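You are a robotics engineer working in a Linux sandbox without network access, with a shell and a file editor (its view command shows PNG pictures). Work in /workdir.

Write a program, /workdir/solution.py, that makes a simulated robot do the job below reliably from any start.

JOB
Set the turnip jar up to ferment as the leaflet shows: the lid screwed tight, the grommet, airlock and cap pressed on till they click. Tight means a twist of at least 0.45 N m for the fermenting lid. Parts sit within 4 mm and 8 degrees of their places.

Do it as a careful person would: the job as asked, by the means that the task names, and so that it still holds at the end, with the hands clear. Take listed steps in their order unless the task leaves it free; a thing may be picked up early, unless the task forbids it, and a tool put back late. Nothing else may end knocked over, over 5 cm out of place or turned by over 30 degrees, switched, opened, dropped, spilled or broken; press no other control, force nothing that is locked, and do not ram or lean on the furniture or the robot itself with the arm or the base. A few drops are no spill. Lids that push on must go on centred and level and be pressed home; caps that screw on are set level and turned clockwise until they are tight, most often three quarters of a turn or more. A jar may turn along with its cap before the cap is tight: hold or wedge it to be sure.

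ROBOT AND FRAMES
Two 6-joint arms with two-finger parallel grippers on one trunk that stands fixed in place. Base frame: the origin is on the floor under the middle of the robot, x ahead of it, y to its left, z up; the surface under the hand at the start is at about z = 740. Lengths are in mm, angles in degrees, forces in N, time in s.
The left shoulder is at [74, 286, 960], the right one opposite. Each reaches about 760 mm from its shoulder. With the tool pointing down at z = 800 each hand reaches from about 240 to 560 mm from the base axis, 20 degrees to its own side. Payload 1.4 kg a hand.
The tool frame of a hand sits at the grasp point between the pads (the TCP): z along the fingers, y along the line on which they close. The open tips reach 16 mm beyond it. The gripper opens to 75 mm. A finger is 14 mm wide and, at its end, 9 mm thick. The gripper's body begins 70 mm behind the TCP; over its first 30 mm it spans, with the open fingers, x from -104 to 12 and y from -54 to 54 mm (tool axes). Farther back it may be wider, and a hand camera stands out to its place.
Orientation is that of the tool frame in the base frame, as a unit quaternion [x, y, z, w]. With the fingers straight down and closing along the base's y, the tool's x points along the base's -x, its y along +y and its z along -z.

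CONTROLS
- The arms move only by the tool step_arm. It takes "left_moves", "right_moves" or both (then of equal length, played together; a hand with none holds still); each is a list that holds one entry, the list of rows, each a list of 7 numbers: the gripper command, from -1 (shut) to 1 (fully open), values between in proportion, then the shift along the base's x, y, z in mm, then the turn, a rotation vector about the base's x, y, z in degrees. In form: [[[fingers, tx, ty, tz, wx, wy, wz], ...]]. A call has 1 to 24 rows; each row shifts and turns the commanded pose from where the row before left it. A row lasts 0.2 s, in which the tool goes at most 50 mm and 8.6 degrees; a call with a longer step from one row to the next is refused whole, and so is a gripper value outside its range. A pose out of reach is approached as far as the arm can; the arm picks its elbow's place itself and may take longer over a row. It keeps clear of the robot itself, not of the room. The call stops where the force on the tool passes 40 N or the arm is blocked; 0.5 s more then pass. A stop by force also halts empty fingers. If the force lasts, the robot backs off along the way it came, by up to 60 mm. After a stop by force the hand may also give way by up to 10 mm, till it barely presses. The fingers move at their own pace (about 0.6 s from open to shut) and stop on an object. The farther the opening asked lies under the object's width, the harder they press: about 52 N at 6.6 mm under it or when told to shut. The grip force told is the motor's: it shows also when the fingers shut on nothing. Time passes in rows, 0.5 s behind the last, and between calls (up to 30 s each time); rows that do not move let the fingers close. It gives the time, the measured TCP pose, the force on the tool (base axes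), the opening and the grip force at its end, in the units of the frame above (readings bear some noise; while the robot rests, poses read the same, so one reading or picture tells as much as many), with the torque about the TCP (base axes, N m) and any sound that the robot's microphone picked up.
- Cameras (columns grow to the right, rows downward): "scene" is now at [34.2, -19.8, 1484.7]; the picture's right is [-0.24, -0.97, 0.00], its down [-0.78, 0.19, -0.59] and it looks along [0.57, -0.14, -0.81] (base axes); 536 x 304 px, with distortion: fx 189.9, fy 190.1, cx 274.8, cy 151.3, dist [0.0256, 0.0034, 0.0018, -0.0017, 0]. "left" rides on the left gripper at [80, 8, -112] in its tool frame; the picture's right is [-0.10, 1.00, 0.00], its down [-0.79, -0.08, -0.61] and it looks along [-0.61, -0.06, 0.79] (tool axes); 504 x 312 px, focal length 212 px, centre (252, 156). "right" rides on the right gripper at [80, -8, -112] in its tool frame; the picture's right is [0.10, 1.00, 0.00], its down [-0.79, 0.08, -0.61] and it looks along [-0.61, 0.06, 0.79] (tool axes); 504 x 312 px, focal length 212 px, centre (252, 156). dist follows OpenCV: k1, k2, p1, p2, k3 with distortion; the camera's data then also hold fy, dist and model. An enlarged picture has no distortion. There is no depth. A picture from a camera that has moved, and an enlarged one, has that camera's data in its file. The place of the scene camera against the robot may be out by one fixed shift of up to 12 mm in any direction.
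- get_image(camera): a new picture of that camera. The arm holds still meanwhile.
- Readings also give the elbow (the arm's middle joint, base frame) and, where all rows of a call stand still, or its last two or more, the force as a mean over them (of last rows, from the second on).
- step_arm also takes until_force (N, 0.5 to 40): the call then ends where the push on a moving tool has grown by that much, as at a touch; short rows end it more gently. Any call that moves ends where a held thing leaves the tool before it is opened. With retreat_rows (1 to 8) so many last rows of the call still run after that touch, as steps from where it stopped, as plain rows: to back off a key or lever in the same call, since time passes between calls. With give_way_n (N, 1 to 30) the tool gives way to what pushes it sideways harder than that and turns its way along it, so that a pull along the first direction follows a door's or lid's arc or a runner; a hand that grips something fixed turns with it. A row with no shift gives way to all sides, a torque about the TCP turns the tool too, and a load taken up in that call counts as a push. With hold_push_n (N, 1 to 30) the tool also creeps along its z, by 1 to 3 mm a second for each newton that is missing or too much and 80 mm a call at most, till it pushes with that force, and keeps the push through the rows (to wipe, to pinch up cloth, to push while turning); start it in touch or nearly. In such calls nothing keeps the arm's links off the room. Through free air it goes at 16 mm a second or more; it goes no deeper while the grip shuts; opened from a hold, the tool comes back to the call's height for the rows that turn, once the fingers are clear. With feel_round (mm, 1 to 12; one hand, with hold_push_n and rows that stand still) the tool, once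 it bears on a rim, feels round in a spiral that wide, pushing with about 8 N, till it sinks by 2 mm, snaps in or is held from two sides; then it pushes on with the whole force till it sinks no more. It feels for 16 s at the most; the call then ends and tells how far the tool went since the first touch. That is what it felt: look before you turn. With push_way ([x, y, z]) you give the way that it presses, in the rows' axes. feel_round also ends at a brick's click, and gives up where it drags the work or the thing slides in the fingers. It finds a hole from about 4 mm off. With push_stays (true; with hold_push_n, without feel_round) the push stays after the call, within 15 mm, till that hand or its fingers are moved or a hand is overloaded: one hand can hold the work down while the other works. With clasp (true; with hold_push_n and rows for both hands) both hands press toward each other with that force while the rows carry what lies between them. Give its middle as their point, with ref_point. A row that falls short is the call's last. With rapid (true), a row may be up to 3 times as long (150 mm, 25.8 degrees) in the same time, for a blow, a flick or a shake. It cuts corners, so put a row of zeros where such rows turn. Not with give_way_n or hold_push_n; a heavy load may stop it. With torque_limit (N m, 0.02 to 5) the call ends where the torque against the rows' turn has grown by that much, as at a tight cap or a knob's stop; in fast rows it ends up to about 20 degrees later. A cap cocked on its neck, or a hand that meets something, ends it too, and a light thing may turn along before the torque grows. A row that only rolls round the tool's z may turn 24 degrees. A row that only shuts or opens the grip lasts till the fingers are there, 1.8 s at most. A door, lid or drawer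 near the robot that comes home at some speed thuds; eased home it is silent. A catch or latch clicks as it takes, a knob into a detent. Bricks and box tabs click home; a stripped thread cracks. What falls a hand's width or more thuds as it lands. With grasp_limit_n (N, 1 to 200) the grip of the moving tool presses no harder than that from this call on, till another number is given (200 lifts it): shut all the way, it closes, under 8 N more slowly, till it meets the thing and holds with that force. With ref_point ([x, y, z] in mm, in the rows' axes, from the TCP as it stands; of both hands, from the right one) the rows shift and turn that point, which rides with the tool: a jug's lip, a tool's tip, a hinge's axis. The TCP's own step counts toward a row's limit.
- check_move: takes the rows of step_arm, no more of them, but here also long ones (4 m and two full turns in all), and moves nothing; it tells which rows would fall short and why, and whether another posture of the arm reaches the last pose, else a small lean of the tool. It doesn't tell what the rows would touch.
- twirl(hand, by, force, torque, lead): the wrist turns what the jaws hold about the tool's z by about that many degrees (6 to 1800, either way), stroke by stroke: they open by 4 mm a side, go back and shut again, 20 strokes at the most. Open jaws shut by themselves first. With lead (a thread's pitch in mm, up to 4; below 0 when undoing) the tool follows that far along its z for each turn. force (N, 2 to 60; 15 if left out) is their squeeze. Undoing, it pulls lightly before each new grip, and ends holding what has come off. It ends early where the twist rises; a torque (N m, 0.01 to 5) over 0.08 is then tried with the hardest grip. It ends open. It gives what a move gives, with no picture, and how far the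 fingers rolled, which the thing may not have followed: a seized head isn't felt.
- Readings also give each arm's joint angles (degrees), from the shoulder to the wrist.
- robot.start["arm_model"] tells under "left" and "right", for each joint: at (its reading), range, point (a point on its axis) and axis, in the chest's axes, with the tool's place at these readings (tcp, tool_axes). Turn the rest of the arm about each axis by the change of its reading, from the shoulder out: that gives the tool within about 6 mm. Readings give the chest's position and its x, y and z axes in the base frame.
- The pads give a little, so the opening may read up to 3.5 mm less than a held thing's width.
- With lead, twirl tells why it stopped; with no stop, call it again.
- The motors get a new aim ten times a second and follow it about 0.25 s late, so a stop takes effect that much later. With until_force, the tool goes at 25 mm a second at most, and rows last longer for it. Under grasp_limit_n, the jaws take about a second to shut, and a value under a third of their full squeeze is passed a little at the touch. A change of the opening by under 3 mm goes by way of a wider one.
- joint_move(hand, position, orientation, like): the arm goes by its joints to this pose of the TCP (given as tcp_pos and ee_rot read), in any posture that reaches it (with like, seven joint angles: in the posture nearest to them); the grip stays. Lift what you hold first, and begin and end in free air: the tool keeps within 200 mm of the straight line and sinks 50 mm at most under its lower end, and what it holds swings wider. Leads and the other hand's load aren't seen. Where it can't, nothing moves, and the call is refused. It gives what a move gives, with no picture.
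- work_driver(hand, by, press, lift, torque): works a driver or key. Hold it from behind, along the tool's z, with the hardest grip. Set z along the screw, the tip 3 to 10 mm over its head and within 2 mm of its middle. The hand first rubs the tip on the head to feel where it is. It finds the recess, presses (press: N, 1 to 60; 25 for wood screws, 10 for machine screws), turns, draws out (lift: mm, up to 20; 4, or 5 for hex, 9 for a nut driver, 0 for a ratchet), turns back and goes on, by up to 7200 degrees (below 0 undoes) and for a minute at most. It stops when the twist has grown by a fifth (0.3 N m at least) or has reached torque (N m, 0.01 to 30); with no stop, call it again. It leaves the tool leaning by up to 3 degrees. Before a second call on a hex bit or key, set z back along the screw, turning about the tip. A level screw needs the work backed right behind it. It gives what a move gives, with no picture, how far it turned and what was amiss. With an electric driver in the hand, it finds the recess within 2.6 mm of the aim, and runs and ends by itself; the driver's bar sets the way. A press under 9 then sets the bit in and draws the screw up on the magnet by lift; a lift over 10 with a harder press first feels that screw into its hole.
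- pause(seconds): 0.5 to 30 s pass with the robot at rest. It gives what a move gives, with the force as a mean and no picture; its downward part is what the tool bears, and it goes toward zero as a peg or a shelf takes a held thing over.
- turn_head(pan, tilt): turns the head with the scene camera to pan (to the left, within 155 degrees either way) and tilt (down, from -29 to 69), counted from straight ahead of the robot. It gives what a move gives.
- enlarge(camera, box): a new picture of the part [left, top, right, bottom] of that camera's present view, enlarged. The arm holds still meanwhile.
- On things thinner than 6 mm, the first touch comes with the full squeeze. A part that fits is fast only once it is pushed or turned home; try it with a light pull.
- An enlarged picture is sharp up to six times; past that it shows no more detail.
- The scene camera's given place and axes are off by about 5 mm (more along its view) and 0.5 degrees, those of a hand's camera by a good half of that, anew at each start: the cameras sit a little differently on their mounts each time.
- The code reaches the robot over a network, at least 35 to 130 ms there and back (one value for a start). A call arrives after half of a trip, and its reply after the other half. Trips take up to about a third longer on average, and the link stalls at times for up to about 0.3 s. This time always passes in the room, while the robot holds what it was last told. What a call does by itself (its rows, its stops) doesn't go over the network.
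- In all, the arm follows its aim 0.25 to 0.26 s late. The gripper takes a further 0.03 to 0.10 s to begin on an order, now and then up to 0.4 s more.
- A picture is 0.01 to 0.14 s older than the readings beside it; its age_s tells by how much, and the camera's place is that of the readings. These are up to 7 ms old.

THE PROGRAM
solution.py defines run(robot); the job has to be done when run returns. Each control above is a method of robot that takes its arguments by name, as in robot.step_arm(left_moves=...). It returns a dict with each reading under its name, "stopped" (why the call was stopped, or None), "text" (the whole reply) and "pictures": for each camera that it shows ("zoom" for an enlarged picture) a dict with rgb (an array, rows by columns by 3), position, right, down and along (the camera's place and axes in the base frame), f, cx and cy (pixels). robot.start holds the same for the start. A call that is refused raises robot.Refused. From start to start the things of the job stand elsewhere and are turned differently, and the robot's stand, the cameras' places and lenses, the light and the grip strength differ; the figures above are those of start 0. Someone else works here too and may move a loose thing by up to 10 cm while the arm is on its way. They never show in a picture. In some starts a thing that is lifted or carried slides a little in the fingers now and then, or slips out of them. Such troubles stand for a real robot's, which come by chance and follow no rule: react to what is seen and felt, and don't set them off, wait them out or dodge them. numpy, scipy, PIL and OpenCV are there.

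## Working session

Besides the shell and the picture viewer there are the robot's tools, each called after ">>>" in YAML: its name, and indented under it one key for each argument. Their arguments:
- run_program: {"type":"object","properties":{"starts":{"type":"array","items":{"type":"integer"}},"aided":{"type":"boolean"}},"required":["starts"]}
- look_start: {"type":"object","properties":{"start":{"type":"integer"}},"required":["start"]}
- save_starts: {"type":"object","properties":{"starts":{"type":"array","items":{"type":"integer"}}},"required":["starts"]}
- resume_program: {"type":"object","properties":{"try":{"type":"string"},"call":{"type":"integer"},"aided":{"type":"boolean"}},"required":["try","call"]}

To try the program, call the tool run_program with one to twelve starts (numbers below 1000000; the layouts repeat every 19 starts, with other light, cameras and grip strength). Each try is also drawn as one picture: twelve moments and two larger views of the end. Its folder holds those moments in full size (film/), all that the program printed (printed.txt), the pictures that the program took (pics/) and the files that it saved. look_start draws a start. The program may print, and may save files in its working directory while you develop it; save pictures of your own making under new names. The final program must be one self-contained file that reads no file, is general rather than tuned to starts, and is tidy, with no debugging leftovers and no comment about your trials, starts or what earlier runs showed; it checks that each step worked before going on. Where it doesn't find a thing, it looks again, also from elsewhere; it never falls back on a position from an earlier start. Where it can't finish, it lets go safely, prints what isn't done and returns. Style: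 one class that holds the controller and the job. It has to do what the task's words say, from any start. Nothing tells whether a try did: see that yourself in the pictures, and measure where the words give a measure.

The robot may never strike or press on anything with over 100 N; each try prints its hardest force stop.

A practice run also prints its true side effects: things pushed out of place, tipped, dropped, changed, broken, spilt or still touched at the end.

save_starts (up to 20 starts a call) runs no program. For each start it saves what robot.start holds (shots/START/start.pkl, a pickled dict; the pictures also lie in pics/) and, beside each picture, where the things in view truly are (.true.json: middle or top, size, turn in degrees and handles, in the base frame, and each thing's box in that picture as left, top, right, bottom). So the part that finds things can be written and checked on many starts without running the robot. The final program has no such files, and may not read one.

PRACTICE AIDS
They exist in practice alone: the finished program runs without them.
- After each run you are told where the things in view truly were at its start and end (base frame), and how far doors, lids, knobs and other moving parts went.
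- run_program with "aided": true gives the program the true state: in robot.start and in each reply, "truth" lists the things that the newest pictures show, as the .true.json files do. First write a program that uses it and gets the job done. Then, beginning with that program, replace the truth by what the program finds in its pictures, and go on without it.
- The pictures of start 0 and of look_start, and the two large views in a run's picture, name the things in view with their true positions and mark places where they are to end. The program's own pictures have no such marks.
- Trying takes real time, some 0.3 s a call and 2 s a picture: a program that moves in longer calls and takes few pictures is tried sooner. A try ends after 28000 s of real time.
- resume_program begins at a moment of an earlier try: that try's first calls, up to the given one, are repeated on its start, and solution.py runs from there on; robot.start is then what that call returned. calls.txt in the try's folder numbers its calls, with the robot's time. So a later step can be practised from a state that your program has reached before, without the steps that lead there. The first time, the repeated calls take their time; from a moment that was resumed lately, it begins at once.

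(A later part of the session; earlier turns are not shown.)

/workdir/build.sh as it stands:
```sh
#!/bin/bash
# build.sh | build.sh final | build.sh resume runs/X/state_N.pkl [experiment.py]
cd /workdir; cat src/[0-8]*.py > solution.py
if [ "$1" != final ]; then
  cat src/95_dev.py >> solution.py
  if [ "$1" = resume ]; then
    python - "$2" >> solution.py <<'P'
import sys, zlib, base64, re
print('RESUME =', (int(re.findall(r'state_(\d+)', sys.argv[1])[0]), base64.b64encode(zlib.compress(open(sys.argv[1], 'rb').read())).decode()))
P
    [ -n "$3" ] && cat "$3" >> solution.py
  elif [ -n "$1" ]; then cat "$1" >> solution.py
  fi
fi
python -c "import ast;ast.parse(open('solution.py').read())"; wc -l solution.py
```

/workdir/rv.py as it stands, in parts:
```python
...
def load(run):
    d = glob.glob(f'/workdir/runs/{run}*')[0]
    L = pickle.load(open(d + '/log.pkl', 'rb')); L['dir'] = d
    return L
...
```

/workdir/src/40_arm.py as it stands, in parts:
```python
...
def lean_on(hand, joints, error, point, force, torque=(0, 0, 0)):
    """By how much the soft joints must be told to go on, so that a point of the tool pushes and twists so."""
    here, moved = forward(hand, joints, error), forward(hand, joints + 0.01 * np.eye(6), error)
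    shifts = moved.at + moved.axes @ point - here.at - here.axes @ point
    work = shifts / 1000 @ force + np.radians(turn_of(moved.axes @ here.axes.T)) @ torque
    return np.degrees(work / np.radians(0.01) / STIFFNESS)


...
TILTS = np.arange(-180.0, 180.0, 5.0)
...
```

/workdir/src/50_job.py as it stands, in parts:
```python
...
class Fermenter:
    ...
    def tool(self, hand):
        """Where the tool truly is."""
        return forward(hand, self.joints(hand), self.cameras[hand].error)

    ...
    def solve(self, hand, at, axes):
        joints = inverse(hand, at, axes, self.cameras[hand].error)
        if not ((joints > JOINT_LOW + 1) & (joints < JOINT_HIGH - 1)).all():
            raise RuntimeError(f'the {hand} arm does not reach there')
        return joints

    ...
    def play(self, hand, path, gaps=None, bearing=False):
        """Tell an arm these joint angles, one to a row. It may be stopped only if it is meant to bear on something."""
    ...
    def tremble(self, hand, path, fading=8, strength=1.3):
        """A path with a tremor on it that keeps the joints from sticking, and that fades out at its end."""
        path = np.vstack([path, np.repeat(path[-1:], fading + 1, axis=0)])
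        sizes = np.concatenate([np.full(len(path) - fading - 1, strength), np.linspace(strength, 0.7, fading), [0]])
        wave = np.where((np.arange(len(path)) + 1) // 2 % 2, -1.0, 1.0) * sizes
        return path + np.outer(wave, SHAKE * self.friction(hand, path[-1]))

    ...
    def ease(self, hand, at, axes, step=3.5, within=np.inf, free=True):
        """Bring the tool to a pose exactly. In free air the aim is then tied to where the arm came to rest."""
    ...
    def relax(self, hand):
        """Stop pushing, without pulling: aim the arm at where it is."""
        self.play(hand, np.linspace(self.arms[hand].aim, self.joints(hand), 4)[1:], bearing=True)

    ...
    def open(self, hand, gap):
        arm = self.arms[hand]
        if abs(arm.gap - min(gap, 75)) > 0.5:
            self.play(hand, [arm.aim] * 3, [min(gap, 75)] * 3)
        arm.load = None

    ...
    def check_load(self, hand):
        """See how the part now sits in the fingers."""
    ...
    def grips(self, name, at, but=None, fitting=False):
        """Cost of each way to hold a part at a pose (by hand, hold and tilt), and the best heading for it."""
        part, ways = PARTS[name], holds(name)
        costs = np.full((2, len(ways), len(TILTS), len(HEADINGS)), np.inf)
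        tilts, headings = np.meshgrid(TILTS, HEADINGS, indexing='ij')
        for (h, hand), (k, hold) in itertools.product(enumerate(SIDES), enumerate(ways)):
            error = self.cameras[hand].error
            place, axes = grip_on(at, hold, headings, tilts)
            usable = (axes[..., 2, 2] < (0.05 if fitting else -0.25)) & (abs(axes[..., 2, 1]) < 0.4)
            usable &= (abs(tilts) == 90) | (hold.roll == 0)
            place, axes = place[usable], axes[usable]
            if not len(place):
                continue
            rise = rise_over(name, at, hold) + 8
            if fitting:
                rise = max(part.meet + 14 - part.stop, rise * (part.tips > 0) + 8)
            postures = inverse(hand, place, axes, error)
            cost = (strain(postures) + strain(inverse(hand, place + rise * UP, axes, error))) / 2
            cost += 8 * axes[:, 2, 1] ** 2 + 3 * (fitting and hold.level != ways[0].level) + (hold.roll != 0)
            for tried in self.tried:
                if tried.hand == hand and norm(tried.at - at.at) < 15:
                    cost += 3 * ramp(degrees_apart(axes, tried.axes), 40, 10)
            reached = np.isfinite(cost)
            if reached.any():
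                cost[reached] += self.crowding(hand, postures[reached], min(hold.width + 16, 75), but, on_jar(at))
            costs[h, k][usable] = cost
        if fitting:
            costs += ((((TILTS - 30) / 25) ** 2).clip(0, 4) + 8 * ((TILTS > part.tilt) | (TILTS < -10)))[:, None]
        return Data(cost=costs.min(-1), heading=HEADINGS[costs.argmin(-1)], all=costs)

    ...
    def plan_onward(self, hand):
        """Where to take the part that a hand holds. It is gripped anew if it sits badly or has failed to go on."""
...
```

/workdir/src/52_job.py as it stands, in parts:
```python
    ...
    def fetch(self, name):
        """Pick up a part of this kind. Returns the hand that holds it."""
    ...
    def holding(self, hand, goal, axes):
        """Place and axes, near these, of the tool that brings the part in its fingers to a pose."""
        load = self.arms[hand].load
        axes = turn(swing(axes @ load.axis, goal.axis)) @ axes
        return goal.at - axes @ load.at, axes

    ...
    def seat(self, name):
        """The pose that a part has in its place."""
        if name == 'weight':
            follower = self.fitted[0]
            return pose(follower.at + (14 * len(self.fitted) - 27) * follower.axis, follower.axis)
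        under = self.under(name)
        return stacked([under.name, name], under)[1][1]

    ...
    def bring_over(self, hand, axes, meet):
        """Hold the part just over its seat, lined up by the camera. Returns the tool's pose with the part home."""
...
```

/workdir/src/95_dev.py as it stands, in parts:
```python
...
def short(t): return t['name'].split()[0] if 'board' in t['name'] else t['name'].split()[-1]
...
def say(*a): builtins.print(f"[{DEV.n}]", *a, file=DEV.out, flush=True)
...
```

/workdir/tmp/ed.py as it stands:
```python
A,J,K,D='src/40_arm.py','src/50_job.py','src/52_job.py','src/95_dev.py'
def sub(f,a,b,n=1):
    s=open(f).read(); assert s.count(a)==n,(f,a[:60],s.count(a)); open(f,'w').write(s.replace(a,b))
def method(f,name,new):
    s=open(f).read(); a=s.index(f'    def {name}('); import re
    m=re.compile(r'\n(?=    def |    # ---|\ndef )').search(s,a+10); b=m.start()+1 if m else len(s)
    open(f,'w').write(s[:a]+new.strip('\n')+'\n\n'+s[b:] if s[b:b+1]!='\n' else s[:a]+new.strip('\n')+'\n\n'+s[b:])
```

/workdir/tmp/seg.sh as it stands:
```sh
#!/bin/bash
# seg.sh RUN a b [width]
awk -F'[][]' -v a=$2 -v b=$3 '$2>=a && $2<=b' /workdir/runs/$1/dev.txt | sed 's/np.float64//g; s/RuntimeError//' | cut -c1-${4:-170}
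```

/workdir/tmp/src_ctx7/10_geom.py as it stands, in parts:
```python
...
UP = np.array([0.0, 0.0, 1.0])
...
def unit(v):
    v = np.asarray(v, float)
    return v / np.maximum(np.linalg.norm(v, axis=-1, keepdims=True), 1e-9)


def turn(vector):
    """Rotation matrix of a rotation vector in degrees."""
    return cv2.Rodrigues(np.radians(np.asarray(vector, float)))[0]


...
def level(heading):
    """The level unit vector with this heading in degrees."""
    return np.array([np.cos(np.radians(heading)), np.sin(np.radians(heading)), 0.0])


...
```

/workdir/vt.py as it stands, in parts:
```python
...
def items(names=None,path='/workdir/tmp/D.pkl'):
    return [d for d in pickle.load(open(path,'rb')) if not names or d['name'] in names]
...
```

```bash
cd /workdir && cat tmp/rj.py; echo ----; cat tmp/rel.py; python tmp/rel.py runs/036* 2>&1 | cut -c1-220 | tail -30; sed -n 1,140p src/30_vision.py
```

```text
exec(open('rv.py').read().split("if __name__")[0])
import re
def err(l):
    m=re.search(r'err\[(.*?)\]',l); return np.array(m.group(1).split(),float) if m else None
R={}
for d in sorted(glob.glob('runs/03[15]_*')):
    X=load(d[5:]); Ls=[l for l in open(d+'/dev.txt') if l.startswith('[')]
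    for k,l in enumerate(Ls):
        w=l.split()
        if w[1]=='---': name=w[4]
        if w[1]=='onward': hd=int(re.search(r'hd(-?\d+)',l).group(1))
        if w[1]=='refit' and w[2]=='jar' and Ls[k-1].split()[1]=='load':
            v=view(X,int(w[0][1:-1])); names,start,others,a,r=v.fits[0]
            want=v.fits[-1][4].at-err(l)+err(Ls[k-1]); A=about(2,hd).T
            if name=='lid' and '031_start0' in d: continue
            for tag,seq,z in (('jar z1',[['jar']]*2,1),('tur,jar',[['jar','turnips'],['jar']],2.5),('tur,tur',[['jar','turnips']]*2,2.5),('gas,gas',[['jar','gasket']]*2,2.),('tur,gas',[['jar','turnips'],['jar','gasket']],2.5)):
                if 'gas' in tag and name!='lid': continue
                s=start
                for slack,names in zip((6.,2.),seq): s=fit(names,s,v,[x for x in others if x[0] not in names],slack,0.7,(4,4,z))
                R.setdefault((name,tag),[]).append(np.append(A@(s.at-want),[s.score,s.seen]))
for k,v in sorted(R.items()):
    v=np.array(v); print(k,len(v),'mean',v.mean(0)[:3],'sd',v.std(0)[:3],'max',abs(v).max(0)[:3],'score %.2f min %.2f seen %.2f'%(v[:,3].mean(),v[:,3].min(),v[:,4].mean()))
----
import re,sys,glob,numpy as np
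np.set_printoptions(precision=1,suppress=True)
R={}
def err(l):
    m=re.search(r'err\[(.*?)\]',l); return np.array(m.group(1).split(),float) if m else None
for d in sys.argv[1:]:
    Ls=[l for l in open(d+'/dev.txt') if l.startswith('[')]; name=None
    for k,l in enumerate(Ls):
        w=l.split()
        if w[1]=='---': name=w[4]
        if w[1]=='onward': m=re.search(r'tilt(-?\d+).*hd(-?\d+)',l); tilt,hd=int(m.group(1)),int(m.group(2))
        if w[1]=='sight': sight=err(l)
        if w[1]=='refit' and Ls[k-1].split()[1]=='load' and err(l) is not None and err(Ls[k-1]) is not None:
            c,s=np.cos(np.radians(hd)),np.sin(np.radians(hd)); A=np.array([[c,s,0],[-s,c,0],[0,0,1]])
            R.setdefault(name,[]).append(f"t{tilt} {w[3][2:]} {A@(err(l)-err(Ls[k-1]))} s{A@(sight-err(Ls[k-1]))}")
for n,v in R.items():
    print(n)
    for k in range(0,len(v),3): print('   ',' | '.join(v[k:k+3]))
follower
    t40 0.67/0.40 [0.9 0.8 0.4] s[ 0.8 -0.1 -1.7] | t45 0.65/0.49 [ 1.1 -1.3 -1.1] s[ 1.9  0.3 -2.7] | t45 0.59/0.36 [ 0.6 -1.   0.1] s[ 1.7  1.4 -3.4]
    t45 0.69/0.33 [-0.1 -0.7 -1.7] s[-1.   0.5 -2.7] | t30 0.61/0.41 [ 0.8 -1.4 -1.7] s[ 0.9 -5.1 -2.6] | t30 0.59/0.42 [ 1.6 -1.6 -0.8] s[ 1.3 -4.9 -1.7]
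    t30 0.74/0.38 [ 1.6  1.3 -0.5] s[ 1.5  1.1 -1.5]
weight
    t35 0.91/0.88 [-1.5 -0.5  1.4] s[ 0.2  0.1 -0.4] | t30 0.97/0.65 [-1.2 -0.3  1.4] s[-0.2 -1.  -0.9] | t45 0.85/0.83 [-1.8 -0.6  1.1] s[-0.3 -2.5 -1.2]
    t45 0.88/0.57 [-1.2  0.2  0.7] s[ 0.5 -2.6 -1.4] | t25 0.88/0.84 [-0.1  0.3  1.3] s[ 2.4  0.4 -2.6] | t-10 0.91/0.56 [-0.1  1.4  2.1] s[-2.3  2.5 -0.3]
    t30 0.89/0.84 [-2.4  0.1  1.1] s[-0.9 -0.3 -2.1] | t30 0.88/0.87 [-2.7 -0.4  1.3] s[-1.3 -1.  -2.2] | t30 0.89/0.69 [-1.6 -0.1  1.8] s[-1.6 -1.7  0.2]
gasket
    t35 0.78/0.38 [ 1.7 -1.2  1.7] s[ 2.6 -3.1 -0.7] | t35 0.73/0.52 [ 1.4 -1.  -0.5] s[ 2.2 -2.5 -1.6] | t30 0.84/0.46 [-0.5 -1.1  1.4] s[-1.  -1.1 -1.4]
    t30 0.75/0.62 [-0.5 -1.4  0. ] s[-2.5 -2.4 -1.5] | t40 0.74/0.50 [ 0.5  1.  -0.1] s[ 1.1 -0.3 -1.1] | t45 0.70/0.45 [ 0.6 -1.  -0.2] s[ 2.1 -3.4 -1.7]
    t50 0.71/0.39 [ 0.7  1.9 -0.6] s[ 2.1  2.8 -1.5] | t25 0.69/0.64 [ 0.2 -1.2 -0.2] s[ 0.4 -3.2 -0.8] | t30 0.65/0.64 [ 6.5  0.9 -3.1] s[ 0.9  2.5 -0.5]
    t30 0.71/0.62 [ 5.3  1.3 -3.1] s[ 0.6  2.3 -0.4] | t30 0.70/0.40 [ 0.8 -1.3  0.8] s[ 2.5 -2.4 -1.7] | t25 0.68/0.57 [-0.3 -1.3  0.5] s[ 2.1 -0.2  0.5]
    t30 0.87/0.42 [-1.5 -0.2  1.2] s[-1.7 -0.6 -1.4] | t30 0.83/0.56 [-1.2 -0.5  0.4] s[-1.1 -1.7 -1.1]
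lid
    t40 0.87/0.17 [-0.1  1.4  1.4] s[ 0.3 -0.1 -0.1] | t50 0.87/0.21 [-0.2  1.   0.8] s[ 2.1  0.2 -1.9] | t30 0.89/0.26 [0.3 1.3 0.9] s[ 1.4  0.5 -0.5]
    t30 0.91/0.23 [0.4 1.6 1.5] s[0.  1.6 0.2]
grommet
    t50 0.81/0.89 [-0.8  0.8  0.2] s[-1.4  0.7  0.2] | t50 0.84/0.95 [-1.7 -0.6  0.2] s[-2.1  0.7 -0.6] | t50 0.77/0.90 [-1.4 -1.  -0.2] s[-2.2 -0.8 -0.5]
    t35 0.84/0.92 [0.2 0.5 0.8] s[0.7 0.1 1.6] | t35 0.82/0.94 [0.4 0.2 0.4] s[ 0.8  1.2 -0.1] | t35 0.84/0.93 [-0.  -0.1 -0.1] s[0.4 2.3 0.6]
cup
    t45 0.87/0.59 [-0.5  0.5  0.6] s[-0.8  1.5  1. ] | t50 0.73/0.55 [ 0.3 -0.2 -0.5] s[-0.7  1.  -0.3] | t30 0.82/0.72 [-0.4  1.1  0.8] s[-0.2  1.5  0.8]
    t30 0.82/0.71 [-0.5  0.7  0.7] s[-1.   0.2  0.8]
bell
    t45 0.72/0.82 [-0.3  0.2 -0.4] s[-1.3  0.2  0.5] | t55 0.75/0.79 [-1.9  1.3 -0.4] s[-2.9  0.8 -0.4] | t55 0.84/0.66 [ 1.4 -0.5 -0.6] s[ 1.3 -2.2 -0.5]
    t65 0.82/0.67 [-0.8 -0.6 -0.2] s[-1.2 -1.2 -1.1]
cap
    t45 0.87/0.48 [ 0.6 -0.2  0.5] s[ 0.1  0.6 -0.4] | t45 0.73/0.92 [ 0.3  0.7 -1.2] s[-0.8  2.2 -1.2] | t50 0.70/0.78 [ 2.1  0.5 -0.6] s[ 2.1  3.1 -0.8]
    t45 0.74/0.77 [ 0.  -0.1  0.7] s[-0.3  0.8  0.4] | t45 0.77/0.77 [-0.6  0.4  0.3] s[-0.5  1.9  0.1] | t25 0.79/0.74 [-0.2  0.6  0. ] s[-0.2  0.1 -0.1]
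    t40 0.77/0.81 [ 1.2 -0.2 -2. ] s[-0.3 -1.8 -1.5]

# ---------------------------------------------------------------- pictures

def lens_of(picture):
    """The camera that took a picture."""
    return Data(eye=np.array(picture['position'], float), size=np.array(picture['rgb'].shape[1::-1]),
                axes=np.array([picture['right'], picture['down'], picture['along']], float), f=picture['f'],
                centre=np.array([picture['cx'], picture['cy']]) - 0.5)


def make_view(picture, table_colour):
    """A picture with its camera, and with its colours taken relative to the table's."""
    rgb = cv2.GaussianBlur(picture['rgb'].astype(np.float32), (0, 0), 0.8)
    logs = np.log((cv2.GaussianBlur(rgb, (0, 0), 0.8) + 5) / np.float32(table_colour + 5))
    tone = np.dstack([logs[..., 1], logs[..., 0] - logs[..., 1], logs[..., 2] - logs[..., 1]])
    return Data(**vars(lens_of(picture)), rgb=rgb / np.float32(table_colour), tone=tone, alike={},
                hidden=np.zeros(rgb.shape[:2], np.float32))


def table_colour_in(rgb):
    """The colour of the table top: the commonest light, warm colour of a picture."""
    pixels = cv2.blur(rgb.astype(np.float32), (5, 5)).reshape(-1, 3) + 1
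    pixels = pixels[pixels[:, 1] > 0.6 * np.percentile(pixels[:, 1], 80)]
    chroma = np.log(pixels[:, [0, 2]] / pixels[:, [1]])
    warmth = chroma[:, 0] - chroma[:, 1]
    centre = np.median(chroma[warmth > np.percentile(warmth, 60)], 0)
    for _ in range(8):
        near = np.linalg.norm(chroma - centre, axis=1) < 0.05
        if not near.any():
            return np.median(pixels, 0)
        centre = chroma[near].mean(0)
    green = np.percentile(pixels[near, 1], 65)
    return green * np.exp([centre[0], 0, centre[1]])


def project(view, points):
    local = (np.asarray(points) - view.eye) @ view.axes.T
    return view.centre + view.f * local[..., :2] / np.maximum(local[..., 2:], 1.0)


def ray(view, pixel):
    return np.append((np.asarray(pixel) - view.centre) / view.f, 1) @ view.axes


def on_plane(view, pixel, height):
    direction = ray(view, pixel)
    return view.eye + direction * (height - view.eye[2]) / direction[2]


def pixel_size(view, point):
    return max(float((point - view.eye) @ view.axes[2]), 20.0) / view.f


def sample(image, pixels):
    pixels = np.asarray(pixels, np.float32)
    flat = pixels.reshape(len(pixels), -1, 2)
    found = cv2.remap(image, flat, None, cv2.INTER_LINEAR, borderMode=cv2.BORDER_REPLICATE)
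    return found.reshape(pixels.shape[:-1] + image.shape[2:])


def in_sight(view, pixels, border=3):
    inside = ((pixels > border) & (pixels < view.size - 1 - border)).all(-1)
    return inside & (sample(view.hidden, pixels) < 0.3)


def alike(view, name):
    if name not in view.alike:
        view.alike[name] = likeness(name, view.tone).astype(np.float32)
    return view.alike[name]


def edges_in_view(name, at, view, others=(), count=130):
    """The contour of a part in a picture, without what the fingers and other parts hide."""
    body = SHAPES[name]
    edges = contour(name, at, view.eye, (2 * np.pi * body.radius + 2 * body.height) / count)
    edges.pixels = project(view, edges.points)
    edges.normal = unit(project(view, edges.points + 0.1 * edges.out) - edges.pixels)
    edges.total = len(edges.pixels)
    keep = in_sight(view, edges.pixels) if edges.total else np.zeros(0, bool)
    depth = np.linalg.norm(edges.points - view.eye, axis=1)
    for other, other_at in others:
        if not SHAPES[other].clear:
            for side in (-0.8, 0.8):
                keep &= hits(other, other_at, view.eye, edges.points + side * edges.out) > depth - 1.5
    for key in ('points', 'out', 'silhouette', 'corner', 'pixels', 'normal'):
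        setattr(edges, key, getattr(edges, key)[keep])
    return edges


def strips(image, pixels, normal, steps):
    """The picture along short lines across a contour."""
    line = pixels[:, None] + steps[:, None] * normal[:, None]
    beside = 1.3 * normal[:, None, ::-1] * [1, -1]
    return sum(sample(image, line + k * beside) for k in (-1, 0, 1)) / 3


def best_peaks(slope, strength, steps, reach, count):
    """Of each line, the places of the strongest nearby peaks of the slope, and their strengths."""
    peak = (slope >= np.roll(slope, 1, 1)) & (slope > np.roll(slope, -1, 1)) & (abs(steps) <= steps[-1] - 4)
    best = np.argsort(-(peak * strength * np.exp(-0.5 * (steps / reach) ** 2)), 1)[:, :count].clip(1, len(steps) - 2)
    before, top, after = (np.take_along_axis(slope, best + k, 1) for k in (-1, 0, 1))
    offset = steps[best] + np.clip(0.5 * (after - before) / (2 * top - before - after + 1e-9), -0.5, 0.5)
    return offset, np.take_along_axis(peak * strength, best, 1)


def find_edges(name, view, edges, reach):
    """For each contour point, the offsets in pixels to the likeliest edges across it, and how clear they are.

    From near by, a glossy part mirrors the room so much that an edge counts even without the part's colour.
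    """
    half = int(2.2 * reach) + 5
    steps = np.arange(-half, half + 1.0)
    across = lambda image: strips(image, edges.pixels, edges.normal, steps)
    if SHAPES[name].clear:
        slope = -np.gradient(across(view.tone) @ np.float32(SHAPES[name].tint), axis=1)
        slope = np.where(edges.silhouette[:, None], np.maximum(slope, 0), abs(slope))
        strength = slope / (slope + 0.008) * np.clip(0.07 / (slope + 1e-6), 0, 1) ** 2
    else:
        rgb, like = across(view.rgb), across(alike(view, name))
        change = np.gradient(rgb, axis=1)
        grey = change.mean(2)
        slope = np.sqrt(grey ** 2 + 3 * ((change - grey[..., None]) ** 2).sum(2))
        relative = slope / (rgb.mean(2) + 0.15)
        inner, outer = np.roll(like, 3, 1), np.roll(like, -3, 1)
        plain = 0.75 if name == 'lid' else 0.3
        rim = plain * inner + (1 - plain) * np.maximum(inner - outer, 0)
        coloured = np.where(edges.silhouette[:, None], rim, np.maximum(inner, outer))
        gloss = SHAPES[name].gloss * ramp(pixel_size(view, edges.points[0]), 0.8, 0.5)
        strength = relative ** 1.5 / (relative ** 1.5 + 0.012 ** 1.5) * (gloss + (1 - gloss) * coloured)
    strength = strength * in_sight(view, edges.pixels[:, None] + steps[:, None] * edges.normal[:, None], 1)
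    return best_peaks(slope, strength, steps, 2 * reach, 6)


def stacked(names, at):
    """Names and poses of parts that sit in their places on one another, from the pose of the first."""
    return [(name, pose(at.at + (SEATS[name] - SEATS[names[0]]) * at.axis, at.axis)) for name in names]


def edge_lines(names, at, view, others, tilts, reach):
    """The contour points of a stack of parts: how each moves with its pose, and the edges that lie across each."""
```

```bash
cd /workdir && sed -i "s#runs/03\[15\]_\*#runs/03[156]_*#; s#(('jar z1',\[\['jar'\]\]\*2,1),#(('jar z1',[['jar']]*2,1),('tur,jar z1',[['jar','turnips'],['jar']],1),('tur,jar z1.6',[['jar','turnips'],['jar']],1.6),#" tmp/rj.py && sed -i "s#want=v.fits\[-1\]\[4\].at#want=v.fits[1][4].at#" tmp/rj.py && time python tmp/rj.py 2>&1 | cut -c1-200; python rv.py 036_start47 257 >/dev/null; sed -n 140,215p src/30_vision.py
```

```text
('follower', 'jar z1') 16 mean [ 1.4 -0.4 -1.5] sd [1.6 1.4 0.9] max [7.3 3.2 4.5] score 0.68 min 0.53 seen 0.38
('follower', 'tur,jar') 16 mean [ 1.1 -0.3 -0.7] sd [0.7 1.3 0.6] max [2.6 1.9 1.7] score 0.68 min 0.57 seen 0.38
('follower', 'tur,jar z1') 16 mean [ 1.5 -0.4 -1.2] sd [1.7 1.5 0.9] max [7.9 3.7 3.8] score 0.68 min 0.57 seen 0.38
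('follower', 'tur,jar z1.6') 16 mean [ 1.5 -0.1 -0.9] sd [1.7 1.2 0.8] max [7.4 1.6 3.1] score 0.68 min 0.54 seen 0.38
('follower', 'tur,tur') 16 mean [ 0.9 -0.2 -0.6] sd [0.8 1.1 0.7] max [2.7 1.5 1.8] score 0.58 min 0.51 seen 0.35
('gasket', 'jar z1') 23 mean [ 0.4 -0.4 -0.3] sd [1.3 1.  0.8] max [5.2 1.9 3.1] score 0.71 min 0.59 seen 0.53
('gasket', 'tur,jar') 23 mean [ 0.7 -0.5 -0. ] sd [1.8 1.  1.2] max [6.5 1.9 3.1] score 0.73 min 0.61 seen 0.53
('gasket', 'tur,jar z1') 23 mean [ 0.4 -0.4 -0.2] sd [1.3 1.  1. ] max [5.3 1.9 3.1] score 0.72 min 0.60 seen 0.53
('gasket', 'tur,jar z1.6') 23 mean [ 0.7 -0.5 -0. ] sd [1.8 1.  1.2] max [6.5 1.9 3.1] score 0.74 min 0.61 seen 0.53
('gasket', 'tur,tur') 23 mean [ 0.7 -0.5  0.3] sd [1.9 1.  1.3] max [6.8 2.  3.2] score 0.59 min 0.47 seen 0.49
('lid', 'gas,gas') 11 mean [1.  0.9 0.1] sd [1.1 0.7 0.8] max [2.9 1.6 1.5] score 0.84 min 0.74 seen 0.19
('lid', 'jar z1') 11 mean [ 1.3  0.7 -0.2] sd [1.5 0.8 1.2] max [4.8 1.6 3. ] score 0.77 min 0.53 seen 0.23
('lid', 'tur,gas') 11 mean [0.9 0.9 0.3] sd [1.  0.7 0.6] max [2.1 1.5 1.5] score 0.83 min 0.74 seen 0.19
('lid', 'tur,jar') 11 mean [0.7 0.8 1.1] sd [0.9 0.7 0.3] max [2.1 1.6 1.5] score 0.84 min 0.69 seen 0.23
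('lid', 'tur,jar z1') 11 mean [0.7 0.8 0.3] sd [0.9 0.7 0.8] max [2.  1.6 1.4] score 0.78 min 0.59 seen 0.23
('lid', 'tur,jar z1.6') 11 mean [0.7 0.8 0.9] sd [0.9 0.7 0.3] max [2.  1.6 1.4] score 0.84 min 0.68 seen 0.23
('lid', 'tur,tur') 11 mean [0.6 0.8 1. ] sd [1.  0.6 0.3] max [1.9 1.5 1.4] score 0.65 min 0.55 seen 0.23
    """The contour points of a stack of parts: how each moves with its pose, and the edges that lie across each."""
    members, found, total = stacked(names, at), [], 0
    for name, member in members:
        edges = edges_in_view(name, member, view, [*others, *(m for m in members if m[1] is not member)])
        total += edges.total
        if len(edges.pixels) >= 8:
            shifts = [np.tile(e, (len(edges.pixels), 1)) for e in np.eye(3)]
            shifts += [np.cross(t, edges.points - at.at) for t in tilts]
            rows = [((project(view, edges.points + 0.01 * s) - edges.pixels) * edges.normal).sum(1) for s in shifts]
            found.append((100 * np.stack(rows, 1), *find_edges(name, view, edges, reach)))
    if not found:
        return None
    rows, offsets, strengths = (np.vstack(each) for each in zip(*found))
    return Data(rows=rows, offsets=offsets, strengths=strengths, seen=len(rows) / total)


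SCATTER = np.random.default_rng(0).normal(size=(48, 5)) * np.linspace(0, 0.8, 48)[:, None]


def best_step(lines, prior, off, reach, sharp):
    """The change of pose that brings the most contour points onto edges, sought from many starts at once."""
    rows = lines.rows
    scatter = SCATTER if reach > 2 * sharp else SCATTER[:1]
    steps = scatter @ np.linalg.cholesky(np.linalg.inv(prior + rows.T @ rows / len(rows) / reach ** 2)).T
    for width in (*np.geomspace(max(0.4 * reach, sharp), sharp, 6), sharp):
        miss = lines.offsets - (steps @ rows.T)[..., None]
        near = lines.strengths * np.exp(-0.5 * (miss / width) ** 2)
        nearest = near.argmax(2)[..., None]
        miss, near = (np.take_along_axis(each, nearest, 2)[..., 0] for each in (miss, near))
        weight = near ** 1.5 / max(width, 1.5) ** 2
        normal = prior + (rows.T * weight[:, None]) @ rows
        steps = steps + np.linalg.solve(normal, ((weight * miss) @ rows - (steps + off) @ prior)[..., None])[..., 0]
    k = np.argmax(near.sum(1) - ((steps + off) @ prior * (steps + off)).sum(1))
    strength = np.take_along_axis(lines.strengths, nearest[k], 1)[:, 0]
    return steps[k], np.linalg.inv(normal[k]), near[k] / np.maximum(strength, 0.45)


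def fit(names, start, view, others=(), slack=4.0, lean=12.0, play=30.0):
    """Move the model of a part, or of a stack of parts, till its edges lie on those in a picture.

    The start may be off by slack (mm) in the picture. The axis is held to the start's within about
    lean degrees, and the middle within play (mm; one number, one for each axis, or a covariance).
    """
    names = [names] if isinstance(names, str) else names
    at, size = pose(start.at, start.axis), pixel_size(view, start.at)
    prior = np.eye(5) / np.radians(lean) ** 2
    prior[:3, :3] = np.linalg.inv(play if np.ndim(play) == 2 else np.eye(3) * np.square(play))
    tilts, sharp = frame(start.axis)[:, :2].T, max(1.0, 0.25 / size)
    for share in (1, 0.5, 0.2, 0):
        reach = np.clip(share * slack / size, 1.3 * sharp, 36)
        lines = edge_lines(names, at, view, others, tilts, reach)
        if lines is None:
            return Data(at=at.at, axis=at.axis, score=0.0, seen=0.0, evidence=-1.0, spread=np.linalg.inv(prior))
        off = np.append(at.at - start.at, tilts @ np.radians(swing(start.axis, at.axis)))
        step, spread, marks = best_step(lines, prior, off, reach, max(sharp, 0.08 * reach))
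        at = pose(at.at + step[:3], turn(np.degrees(step[3:] @ tilts)) @ at.axis)
    return Data(at=at.at, axis=at.axis, score=float(marks.mean()), seen=lines.seen,
                evidence=float((marks - 0.45).sum()) / 130, spread=spread)


def search(name, guess, view, reach, others=(), count=1):
    """The likeliest places of a part within reach (mm) of a guess, by sliding its contour over a picture."""
    edges = contour(name, guess, view.eye, (2 * np.pi * SHAPES[name].radius + 2 * SHAPES[name].height) / 70)
    pixels = project(view, edges.points)
    normal = unit(project(view, edges.points + 0.1 * edges.out) - pixels)
    size = pixel_size(view, guess.at)
    scale = min(1.0, 44 * size / max(2 * SHAPES[name].radius, SHAPES[name].height) * (1.6 if name == 'lid' else 1))
    shrink = lambda image: cv2.resize(image, None, fx=scale, fy=scale, interpolation=cv2.INTER_AREA)
    slopes = lambda image: [cv2.Sobel(image, cv2.CV_32F, *d) / 8 for d in ((1, 0), (0, 1))]
    like, free = shrink(alike(view, name)), 1 - shrink(view.hidden)
    (lx, ly), (gx, gy) = slopes(cv2.GaussianBlur(like, (0, 0), 1.2)), slopes(shrink(view.tone[..., 0]))
    far = int(min(reach / size * scale, max(like.shape))) + 1
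    total, maps = np.zeros((2 * far + 1, 2 * far + 1), np.float32), {}
    for pixel, direction, silhouette in zip((pixels + 0.5) * scale - 0.5, normal, edges.silhouette):
        key = (int(round(heading_of(direction) / 22.5)) % 16, bool(silhouette))
        if key not in maps:
real	0m56.437s
user	0m55.928s
sys	0m0.261s
```

View /workdir/tmp/a.png

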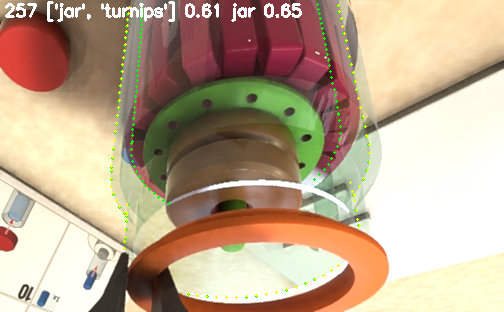

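```bash
cd /workdir && ls runs/036_start46/state_*.pkl | tr '\n' ' ' && cat > tmp/xg.py <<'E'

def tr(b, name):
    x = [x for x in b.now['truth'] if short(x) == name][0]
    return np.array(x['centre']) + (21.5 * level(x['yaw']) if name == 'jar' else 0), x['tilt']
def hook(b, hand, at, axes, stages, far):
    arm = b.arms[hand]; out_ = ''
    lip = at + axes @ arm.load.at + 38 * far - 5 * UP
    for tilt, out, up, push, press in stages:
        tipped = turn(tilt * np.cross(UP, far))
        aim = b.solve(hand, lip + tipped @ (at - lip) + out * far + up * UP, tipped @ axes)
        aim += lean_on(hand, aim, b.cameras[hand].error, arm.load.at, push * far - press * UP)
        b.play(hand, b.tremble(hand, np.linspace(arm.aim, aim, 11)[1:], 5, 1.2))
        g, t = tr(b, 'gasket'); d = g - tr(b, 'jar')[0] - 73 * UP
        if up < 5: out_ += ' (%.0f %.0f %.0f T%d)' % (d @ far, d @ np.cross(UP, far), d[2], t)
    return out_
VARIANTS = {
 'A': ((14,-6,10,0,0), (14,-6,-2,0,0), (14,5,-2,0,0.3), (0,5,-2,0,0.5), (0,0,0,0,1.5)),
 'B': ((14,-6,10,0,0), (14,-6,-2,0,0.5), (14,2,-2,1.5,1.5), (0,2,-1,1.5,1.5), (0,0,0,0,1.5)),
 'C': ((10,-6,10,0,0), (10,-6,-2,0,0.5), (10,3,-2,1.0,1.0), (0,3,-1,1.5,1.0), (0,0,0,0,1.5))}
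ERRORS = ((2.5,2.5,2), (-2.5,2.5,-2), (2.5,-2.5,-2), (-2.5,-2.5,2), (0,4,0), (4,0,2), (-4,0,0))
def experiment(b):
    hand = b.fetch('gasket')
    axes = b.plan_onward(hand).axes_there
    at, axes = b.bring_over(hand, axes, 7.5)
    for tag, stages in VARIANTS.items():
        for e in ERRORS:
            far = unit(axes @ b.arms[hand].load.at * [1, 1, 0])
            at = b.tool(hand).at + tr(b, 'jar')[0] + 73 * UP - tr(b, 'gasket')[0]
            a = at + e[0] * far + e[1] * np.cross(UP, far) + e[2] * UP
            try: say('X', tag, e, hook(b, hand, a, axes, stages, far), tr(b, 'jar')[0][:2])
            except RuntimeError as x: say('X', tag, e, x)
            b.relax(hand)
            b.ease(hand, at + 17 * UP, axes, 3.0, free=False)
            if tr(b, 'gasket')[1] > 2:
                b.check_load(hand); at, axes = b.holding(hand, b.seat('gasket'), axes); b.ease(hand, at + 17 * UP, axes, 3.0, free=False)
E
```

```text
runs/036_start46/state_000.pkl runs/036_start46/state_059.pkl runs/036_start46/state_097.pkl runs/036_start46/state_123.pkl runs/036_start46/state_163.pkl runs/036_start46/state_196.pkl runs/036_start46/state_199.pkl runs/036_start46/state_245.pkl runs/036_start46/state_286.pkl runs/036_start46/state_318.pkl runs/036_start46/state_443.pkl runs/036_start46/state_474.pkl runs/036_start46/state_520.pkl runs/036_start46/state_559.pkl runs/036_start46/state_590.pkl 
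```

```bash
cd /workdir && ./build.sh resume runs/036_start46/state_199.pkl tmp/xg.py; tmp/seg.sh 036_start46 66 123 170 | grep -v survey | cut -c1-170
```

```text
2405 solution.py
[71] inspect follower sc0.88/1.00 [360.   23.3 764.2] T0.0 err[-1.  -2.7  0.2] T0 y-19
[71] pick follower hd-40 left L13 a0 r0 tilt45 cost-0.9 to hd-30 
[75] inspect follower sc0.85/1.00 [362.3  25.1 764.3] T0.0 err[ 1.3 -0.9  0.3] T0 y-19
[80] grasp follower gap 9.9 [-1.8  1.3 -2.2] [0.4, 0.2, -0.4]
[82] load sc0.86/0.83 n1 gap 9.9 [ 7.8 -0.  15.5] phi43 [361.8  26.4 811. ] T1.8 err[-1.2 -0.6  1. ] T0 y-19
[82] onward left L13 a0 r0 tilt45 cost1.2 to hd-30 
[84] sight jar sc0.74/0.51 [621.6  13.5 814.4] T0.8 err[ 3.1  2.5 -0.6] T0 y0
[87] load sc0.87/0.83 n1 gap 9.9 [ 7.9  0.1 15.5] phi43 [620.3  16.2 915.1] T1.0 err[1.3 3.2 2.1] T3 y-9
[88] refit jar sc0.65/0.49 [620.1  12.5 816. ] T0.7 err[1.6 1.5 1. ] T0 y0 
[90] load sc0.83/0.83 n1 gap 9.9 [ 7.7  0.1 15.8] phi43 [620.9  12.1 919.8] T0.3 err[0.9 2.1 2.8] T2 y-9
[91] refit jar sc0.59/0.36 [619.4  11.9 817.9] T0.7 err[0.9 0.9 2.9] T0 y0 
[94]   lean 3.0 2.5 [-7.4  3.4 -2.7] [-4.7, 3.1, -1.1] [611.6  15.6 915.1] T1.9 err[0.6 2.6 1.1] T4 y-10
[95]   lean 3.0 4.5 [-4.6  1.3  0.5] [-3.4, 0.9, 1.5] [614.6  13.3 914.7] T0.8 err[0.6 2.3 0.7] T3 y-10
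[95] enter False [-4.6  1.3 49.9] 52.0
[95] RAISE step ('the follower does not go in') sc0.59/0.36
[95] >> Trouble: the follower does not go in
[97] --- step 0 follower 146s cpu32
[107] onward left L13 a0 r0 tilt45 cost3.7 to hd-10 
[109] sight jar sc0.81/0.51 [619.   13.7 815. ] T0.5 err[ 0.5  2.7 -0. ] T0 y0
[112] load sc0.86/0.82 n1 gap 10.5 [ 7.7 -0.1 15.4] phi44 [619.4  14.  927.7] T1.2 err[1.4 2.  2.7] T2 y9
[113] refit jar sc0.69/0.33 [619.7  12.3 816. ] T0.6 err[1.2 1.3 1. ] T0 y0 
[117] enter True [ 0.1  1.  37.8] 52.0
[119]   lean 1.0  [-0.3  1.7  1.4] [-0.2, 1.1, -0.1] [619.3  14.  864.3] T0.2 err[1.3 4.  1.3] T1 y9
[123] refit jar sc0.89/0.33 [624.9  11.8 817.5] T0.8 err[6.4 0.8 2.5] T0 y0 
[123] confirm follower sc0.89/0.34 off [-0.4 -0.9  0.7] [624.5  10.9 865.2] T1.7 err[6.5 0.9 3.2] T0 y9
[123] --- step 1 weight 196s cpu37
```

>>> resume_program:
  try: "036_start46"
  call: 199
  aided: true

```text
start 46: the program ran to its end; ended at 604 s after 99 calls; force stops 0; side effects: pj seal is still touched; picture: runs/037_start46/film.png
truly, at the start (base frame, mm): turnip jar middle [597.0, 11.0, 815.0], turned 0.0 degrees; pickle follower middle [361.0, 26.0, 764.0], turned -19.0 degrees; stoneware weight middle [483.0, 246.0, 755.0], turned -136.0 degrees; stoneware weight middle [365.0, 209.0, 747.0], turned 95.0 degrees; jar gasket middle [581.0, 160.0, 761.0], turned -90.0 degrees; airlock bell middle [527.0, -121.0, 757.0], turned -34.0 degrees; fermenting lid middle [569.0, -232.0, 766.0], turned 156.0 degrees; lid grommet middle [398.0, -67.0, 750.0], turned -17.0 degrees; airlock cup middle [379.0, -207.0, 774.0], turned 42.0 degrees; airlock cap middle [534.0, -371.0, 755.0], turned 44.0 degrees; white fermenting board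 middle [526.0, 215.0, 748.0], turned -90.0 degrees; grey fermenting board middle [526.0, -255.0, 754.0], turned -90.0 degrees
truly, at the end (base frame, mm): turnip jar middle [597.0, 11.0, 815.0], turned 0.0 degrees; pickle follower middle [620.0, 11.0, 862.0], turned 8.0 degrees; stoneware weight middle [619.0, 11.0, 849.0], turned -157.0 degrees; stoneware weight middle [620.0, 10.0, 863.0], turned 86.0 degrees; jar gasket middle [618.0, 12.0, 894.0], turned -122.0 degrees; airlock bell middle [527.0, -121.0, 757.0], turned -34.0 degrees; fermenting lid middle [569.0, -232.0, 766.0], turned 156.0 degrees; lid grommet middle [398.0, -67.0, 750.0], turned -17.0 degrees; airlock cup middle [379.0, -207.0, 774.0], turned 42.0 degrees; airlock cap middle [534.0, -371.0, 755.0], turned 44.0 degrees; fermenting leaflet middle [822.0, -2.0, 873.0], turned -87.0 degrees; white fermenting board middle [526.0, 215.0, 748.0], turned -90.0 degrees; grey fermenting board middle [526.0, -255.0, 754.0], turned -90.0 degrees
```

```bash
cd /workdir; grep "X \|RAISE\|RESYNC" runs/037_start46/dev.txt | cut -c1-170; cat runs/037_start46/printed.txt | tail -8
```

```text
[200] RESYNC left [ 0.   0.7 -0.6  1.4 -0.  -0. ]
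[225] X A (2.5, 2.5, 2)  (-1 1 10 T13) (9 1 15 T13) (12 3 7 T4) (10 3 7 T4) [618.5  11. ]
[234] X A (-2.5, 2.5, -2)  (-6 1 8 T12) (2 -0 13 T13) (-0 0 0 T0) (-0 0 0 T0) [618.5  11. ]
[241] X A (2.5, -2.5, -2)  (-2 -3 12 T13) (4 -9 15 T13) (8 -8 7 T3) (7 -5 7 T3) [618.5  11. ]
[248] X A (-2.5, -2.5, 2)  (-7 -3 9 T13) (1 -5 14 T12) (1 -6 6 T5) (1 -5 6 T5) [618.5  11. ]
[252] X A (0, 4, 0) the left arm does not reach there
[254] X A (4, 0, 2) the left arm does not reach there
[256] X A (-4, 0, 0) the left arm does not reach there
[258] X B (2.5, 2.5, 2) the left arm does not reach there
[260] X B (-2.5, 2.5, -2) the left arm does not reach there
[262] X B (2.5, -2.5, -2) the left arm does not reach there
[264] X B (-2.5, -2.5, 2) the left arm does not reach there
[266] X B (0, 4, 0) the left arm does not reach there
[268] X B (4, 0, 2) the left arm does not reach there
[270] X B (-4, 0, 0) the left arm does not reach there
[272] X C (2.5, 2.5, 2) the left arm does not reach there
[279] X C (-2.5, 2.5, -2)  (-5 1 14 T9) (1 0 8 T10) (-0 0 0 T0) (-0 0 0 T0) [618.5  11. ]
[281] X C (2.5, -2.5, -2) the left arm does not reach there
[283] X C (-2.5, -2.5, 2) the left arm does not reach there
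[290] X C (0, 4, 0)  (-7 2 6 T11) (7 2 11 T6) (11 2 7 T9) (11 2 7 T9) [618.5  11. ]
[294] X C (4, 0, 2) the left arm does not reach there
[296] X C (-4, 0, 0) the left arm does not reach there
```

```bash
cd /workdir && cat > tmp/e1.py <<'E'
exec(open('tmp/ed.py').read())
sub(J,'''        if fitting:
            costs += ((((TILTS''','''        if fitting:
            costs = np.maximum(costs, np.roll(costs, 3 * (name == 'gasket'), axis=2))
            costs += ((((TILTS''')
E
python tmp/e1.py; python - <<'E'
s=open('/workdir/tmp/xg.py').read()
a=s.index('VARIANTS'); b=s.index('def experiment')
s=s[:a]+'''VARIANTS = {
 'A': ((12,-6,10,0,0), (12,-6,-2,0,0), (12,4,-2,0,0.3), (0,4,-2,0,0.5), (0,0,0,0,1.5)),
 'B': ((12,-6,10,0,0), (12,-6,-2,0,0.5), (12,2,-2,1.5,1.5), (0,2,-1,1.5,1.5), (0,0,0,0,1.5))}
ERRORS = ((3,1.7,2), (-3,1.7,-2), (3,-1.7,-2), (-3,-1.7,2), (0,3,0), (0,-3,0), (4,0,2), (-4,0,0))
'''+s[b:]
s=s.replace("far = unit(axes @ b.arms[hand].load.at * [1, 1, 0])","far = unit((axes[:, 2] - axes[:, 0]) * [1, 1, 0])")
open('/workdir/tmp/xg.py','w').write(s)
E
./build.sh resume runs/036_start46/state_199.pkl tmp/xg.py
```

```text
2405 solution.py
```

>>> resume_program:
  try: "036_start46"
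  call: 199
  aided: true

```text
start 46: the program ran to its end; ended at 588 s after 90 calls; force stops 0; side effects: pj seal is still touched; picture: runs/038_start46/film.png
truly, at the start (base frame, mm): turnip jar middle [597.0, 11.0, 815.0], turned 0.0 degrees; pickle follower middle [361.0, 26.0, 764.0], turned -19.0 degrees; stoneware weight middle [483.0, 246.0, 755.0], turned -136.0 degrees; stoneware weight middle [365.0, 209.0, 747.0], turned 95.0 degrees; jar gasket middle [581.0, 160.0, 761.0], turned -90.0 degrees; airlock bell middle [527.0, -121.0, 757.0], turned -34.0 degrees; fermenting lid middle [569.0, -232.0, 766.0], turned 156.0 degrees; lid grommet middle [398.0, -67.0, 750.0], turned -17.0 degrees; airlock cup middle [379.0, -207.0, 774.0], turned 42.0 degrees; airlock cap middle [534.0, -371.0, 755.0], turned 44.0 degrees; white fermenting board middle [526.0, 215.0, 748.0], turned -90.0 degrees; grey fermenting board middle [526.0, -255.0, 754.0], turned -90.0 degrees
truly, at the end (base frame, mm): turnip jar middle [597.0, 10.0, 815.0], turned 1.0 degrees; pickle follower middle [619.0, 10.0, 862.0], turned 8.0 degrees; stoneware weight middle [619.0, 10.0, 849.0], turned -156.0 degrees; stoneware weight middle [619.0, 9.0, 863.0], turned 87.0 degrees; jar gasket middle [621.0, 10.0, 901.0], turned -152.0 degrees; airlock bell middle [527.0, -121.0, 757.0], turned -34.0 degrees; fermenting lid middle [569.0, -232.0, 766.0], turned 156.0 degrees; lid grommet middle [398.0, -67.0, 750.0], turned -17.0 degrees; airlock cup middle [379.0, -207.0, 774.0], turned 42.0 degrees; airlock cap middle [534.0, -371.0, 755.0], turned 44.0 degrees; fermenting leaflet middle [822.0, -2.0, 873.0], turned -87.0 degrees; white fermenting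 board middle [526.0, 215.0, 748.0], turned -90.0 degrees; grey fermenting board middle [526.0, -255.0, 754.0], turned -90.0 degrees
```

```bash
cd /workdir; grep "X \|RAISE\|RESYNC\|pick\|onward" runs/038_start46/dev.txt | cut -c1-170; cat runs/038_start46/printed.txt | tail -8
```

```text
[204] pick gasket hd20 left L4 a-40 r0 tilt55 cost4.5 to hd-40 
[215] onward left L4 a-40 r0 tilt55 cost2.9 to hd-40 
[226] X A (3, 1.7, 2)  (-2 3 11 T12) (9 5 14 T12) (11 2 8 T2) (8 2 7 T2) [618.5  11. ]
[233] X A (-3, 1.7, -2)  (-7 5 9 T11) (5 6 14 T11) (4 5 7 T3) (1 4 7 T3) [618.5  11. ]
[240] X A (3, -1.7, -2)  (1 -0 8 T11) (11 0 13 T10) (15 -3 9 T5) (7 -5 9 T4) [618.5  11. ]
[249] X A (-3, -1.7, 2)  (-8 3 10 T13) (3 2 14 T12) (-0 -0 2 T2) (-2 -0 2 T2) [618.5  10. ]
[256] X A (0, 3, 0)  (-2 7 12 T11) (6 8 14 T11) (8 3 8 T4) (6 3 8 T4) [618.5  10. ]
[265] X A (0, -3, 0)  (-4 2 8 T10) (5 1 11 T5) (8 1 6 T11) (6 1 6 T11) [618.5  10.4]
[269] X A (4, 0, 2) the left arm does not reach there
[271] X A (-4, 0, 0) the left arm does not reach there
[273] X B (3, 1.7, 2) the left arm does not reach there
[275] X B (-3, 1.7, -2) the left arm does not reach there
[277] X B (3, -1.7, -2) the left arm does not reach there
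[279] X B (-3, -1.7, 2) the left arm does not reach there
[281] X B (0, 3, 0) the left arm does not reach there
[283] X B (0, -3, 0) the left arm does not reach there
[285] X B (4, 0, 2) the left arm does not reach there
[287] X B (-4, 0, 0) the left arm does not reach there
```

```bash
cd /workdir && ls runs/036_start55/state_*.pkl | tr '\n' ' '; grep "step 3" runs/036_start55/dev.txt; python - <<'E'
s=open('/workdir/tmp/xg.py').read()
a=s.index('VARIANTS'); b=s.index('def experiment')
s=s[:a]+'''B = ((12,-6,10,0,0), (12,-6,-1,0,1.0), (12,1,-1,1.5,2.0), (0,1,0,1.5,2.0), (0,0,0,0,1.5))
VARIANTS = {'Bh': B, 'By': B, 'Oy': ((8, -6, 10, 0, 0), (8, -6, 1, 0, 0.4), (8, 1, 1, 3, 0.6), (0, 1, 0, 2.5, 0.6), (0, 0, 0, 0, 1.5))}
ERRORS = ((2,2,2), (-2,2,-2), (2,-2,-2), (-2,-2,2), (0,3,0), (0,-3,0))
'''+s[b:]
s=s.replace("far = unit((axes[:, 2] - axes[:, 0]) * [1, 1, 0])","far = unit((axes[:, 2] - axes[:, 0] if tag[1] == 'h' else axes @ b.arms[hand].load.at) * [1, 1, 0])")
open('/workdir/tmp/xg.py','w').write(s)
E
```

```text
runs/036_start55/state_000.pkl runs/036_start55/state_057.pkl runs/036_start55/state_085.pkl runs/036_start55/state_118.pkl runs/036_start55/state_148.pkl runs/036_start55/state_191.pkl runs/036_start55/state_230.pkl runs/036_start55/state_259.pkl runs/036_start55/state_335.pkl runs/036_start55/state_364.pkl runs/036_start55/state_407.pkl runs/036_start55/state_448.pkl runs/036_start55/state_473.pkl runs/036_start55/state_503.pkl runs/036_start55/state_576.pkl [148] --- step 3 gasket 268s cpu40
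[191] --- step 3 gasket 359s cpu44
```

```bash
cd /workdir && ./build.sh resume runs/036_start55/state_191.pkl tmp/xg.py
```

```text
2404 solution.py
```

>>> resume_program:
  try: "036_start55"
  call: 191
  aided: true

```text
start 55: the program ran to its end; ended at 839 s after 153 calls; force stops 0; side effects: pj seal is still touched; picture: runs/039_start55/film.png
truly, at the start (base frame, mm): turnip jar middle [450.0, -57.0, 815.0], turned -119.0 degrees; pickle follower middle [448.0, 100.0, 772.0], turned 2.0 degrees; stoneware weight middle [415.0, 192.0, 755.0], turned 171.0 degrees; stoneware weight middle [558.0, 330.0, 752.0], turned -44.0 degrees; jar gasket middle [596.0, 138.0, 761.0], turned -86.0 degrees; airlock bell middle [681.0, -396.0, 750.0], turned -96.0 degrees; fermenting lid middle [615.0, -151.0, 763.0], turned 152.0 degrees; airlock cup middle [375.0, -390.0, 774.0], turned 0.0 degrees; airlock cap middle [381.0, -198.0, 752.0], turned 137.0 degrees; grey fermenting board middle [526.0, -305.0, 754.0], turned -90.0 degrees; white fermenting board middle [537.0, 189.0, 748.0], turned -86.0 degrees
truly, at the end (base frame, mm): turnip jar middle [449.0, -59.0, 815.0], turned -116.0 degrees; pickle follower middle [440.0, -81.0, 862.0], turned -17.0 degrees; stoneware weight middle [440.0, -81.0, 849.0], turned 151.0 degrees; stoneware weight middle [440.0, -81.0, 863.0], turned -164.0 degrees; jar gasket middle [440.0, -75.0, 907.0], turned -128.0 degrees; airlock bell middle [681.0, -396.0, 750.0], turned -96.0 degrees; fermenting lid middle [615.0, -151.0, 763.0], turned 152.0 degrees; lid grommet middle [494.0, -284.0, 758.0], turned 46.0 degrees; airlock cup middle [375.0, -390.0, 774.0], turned 0.0 degrees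; airlock cap middle [381.0, -198.0, 752.0], turned 137.0 degrees; grey fermenting board middle [526.0, -305.0, 754.0], turned -90.0 degrees; white fermenting board middle [537.0, 189.0, 748.0], turned -86.0 degrees; fermenting leaflet middle [837.0, -72.0, 873.0], turned -83.0 degrees
```

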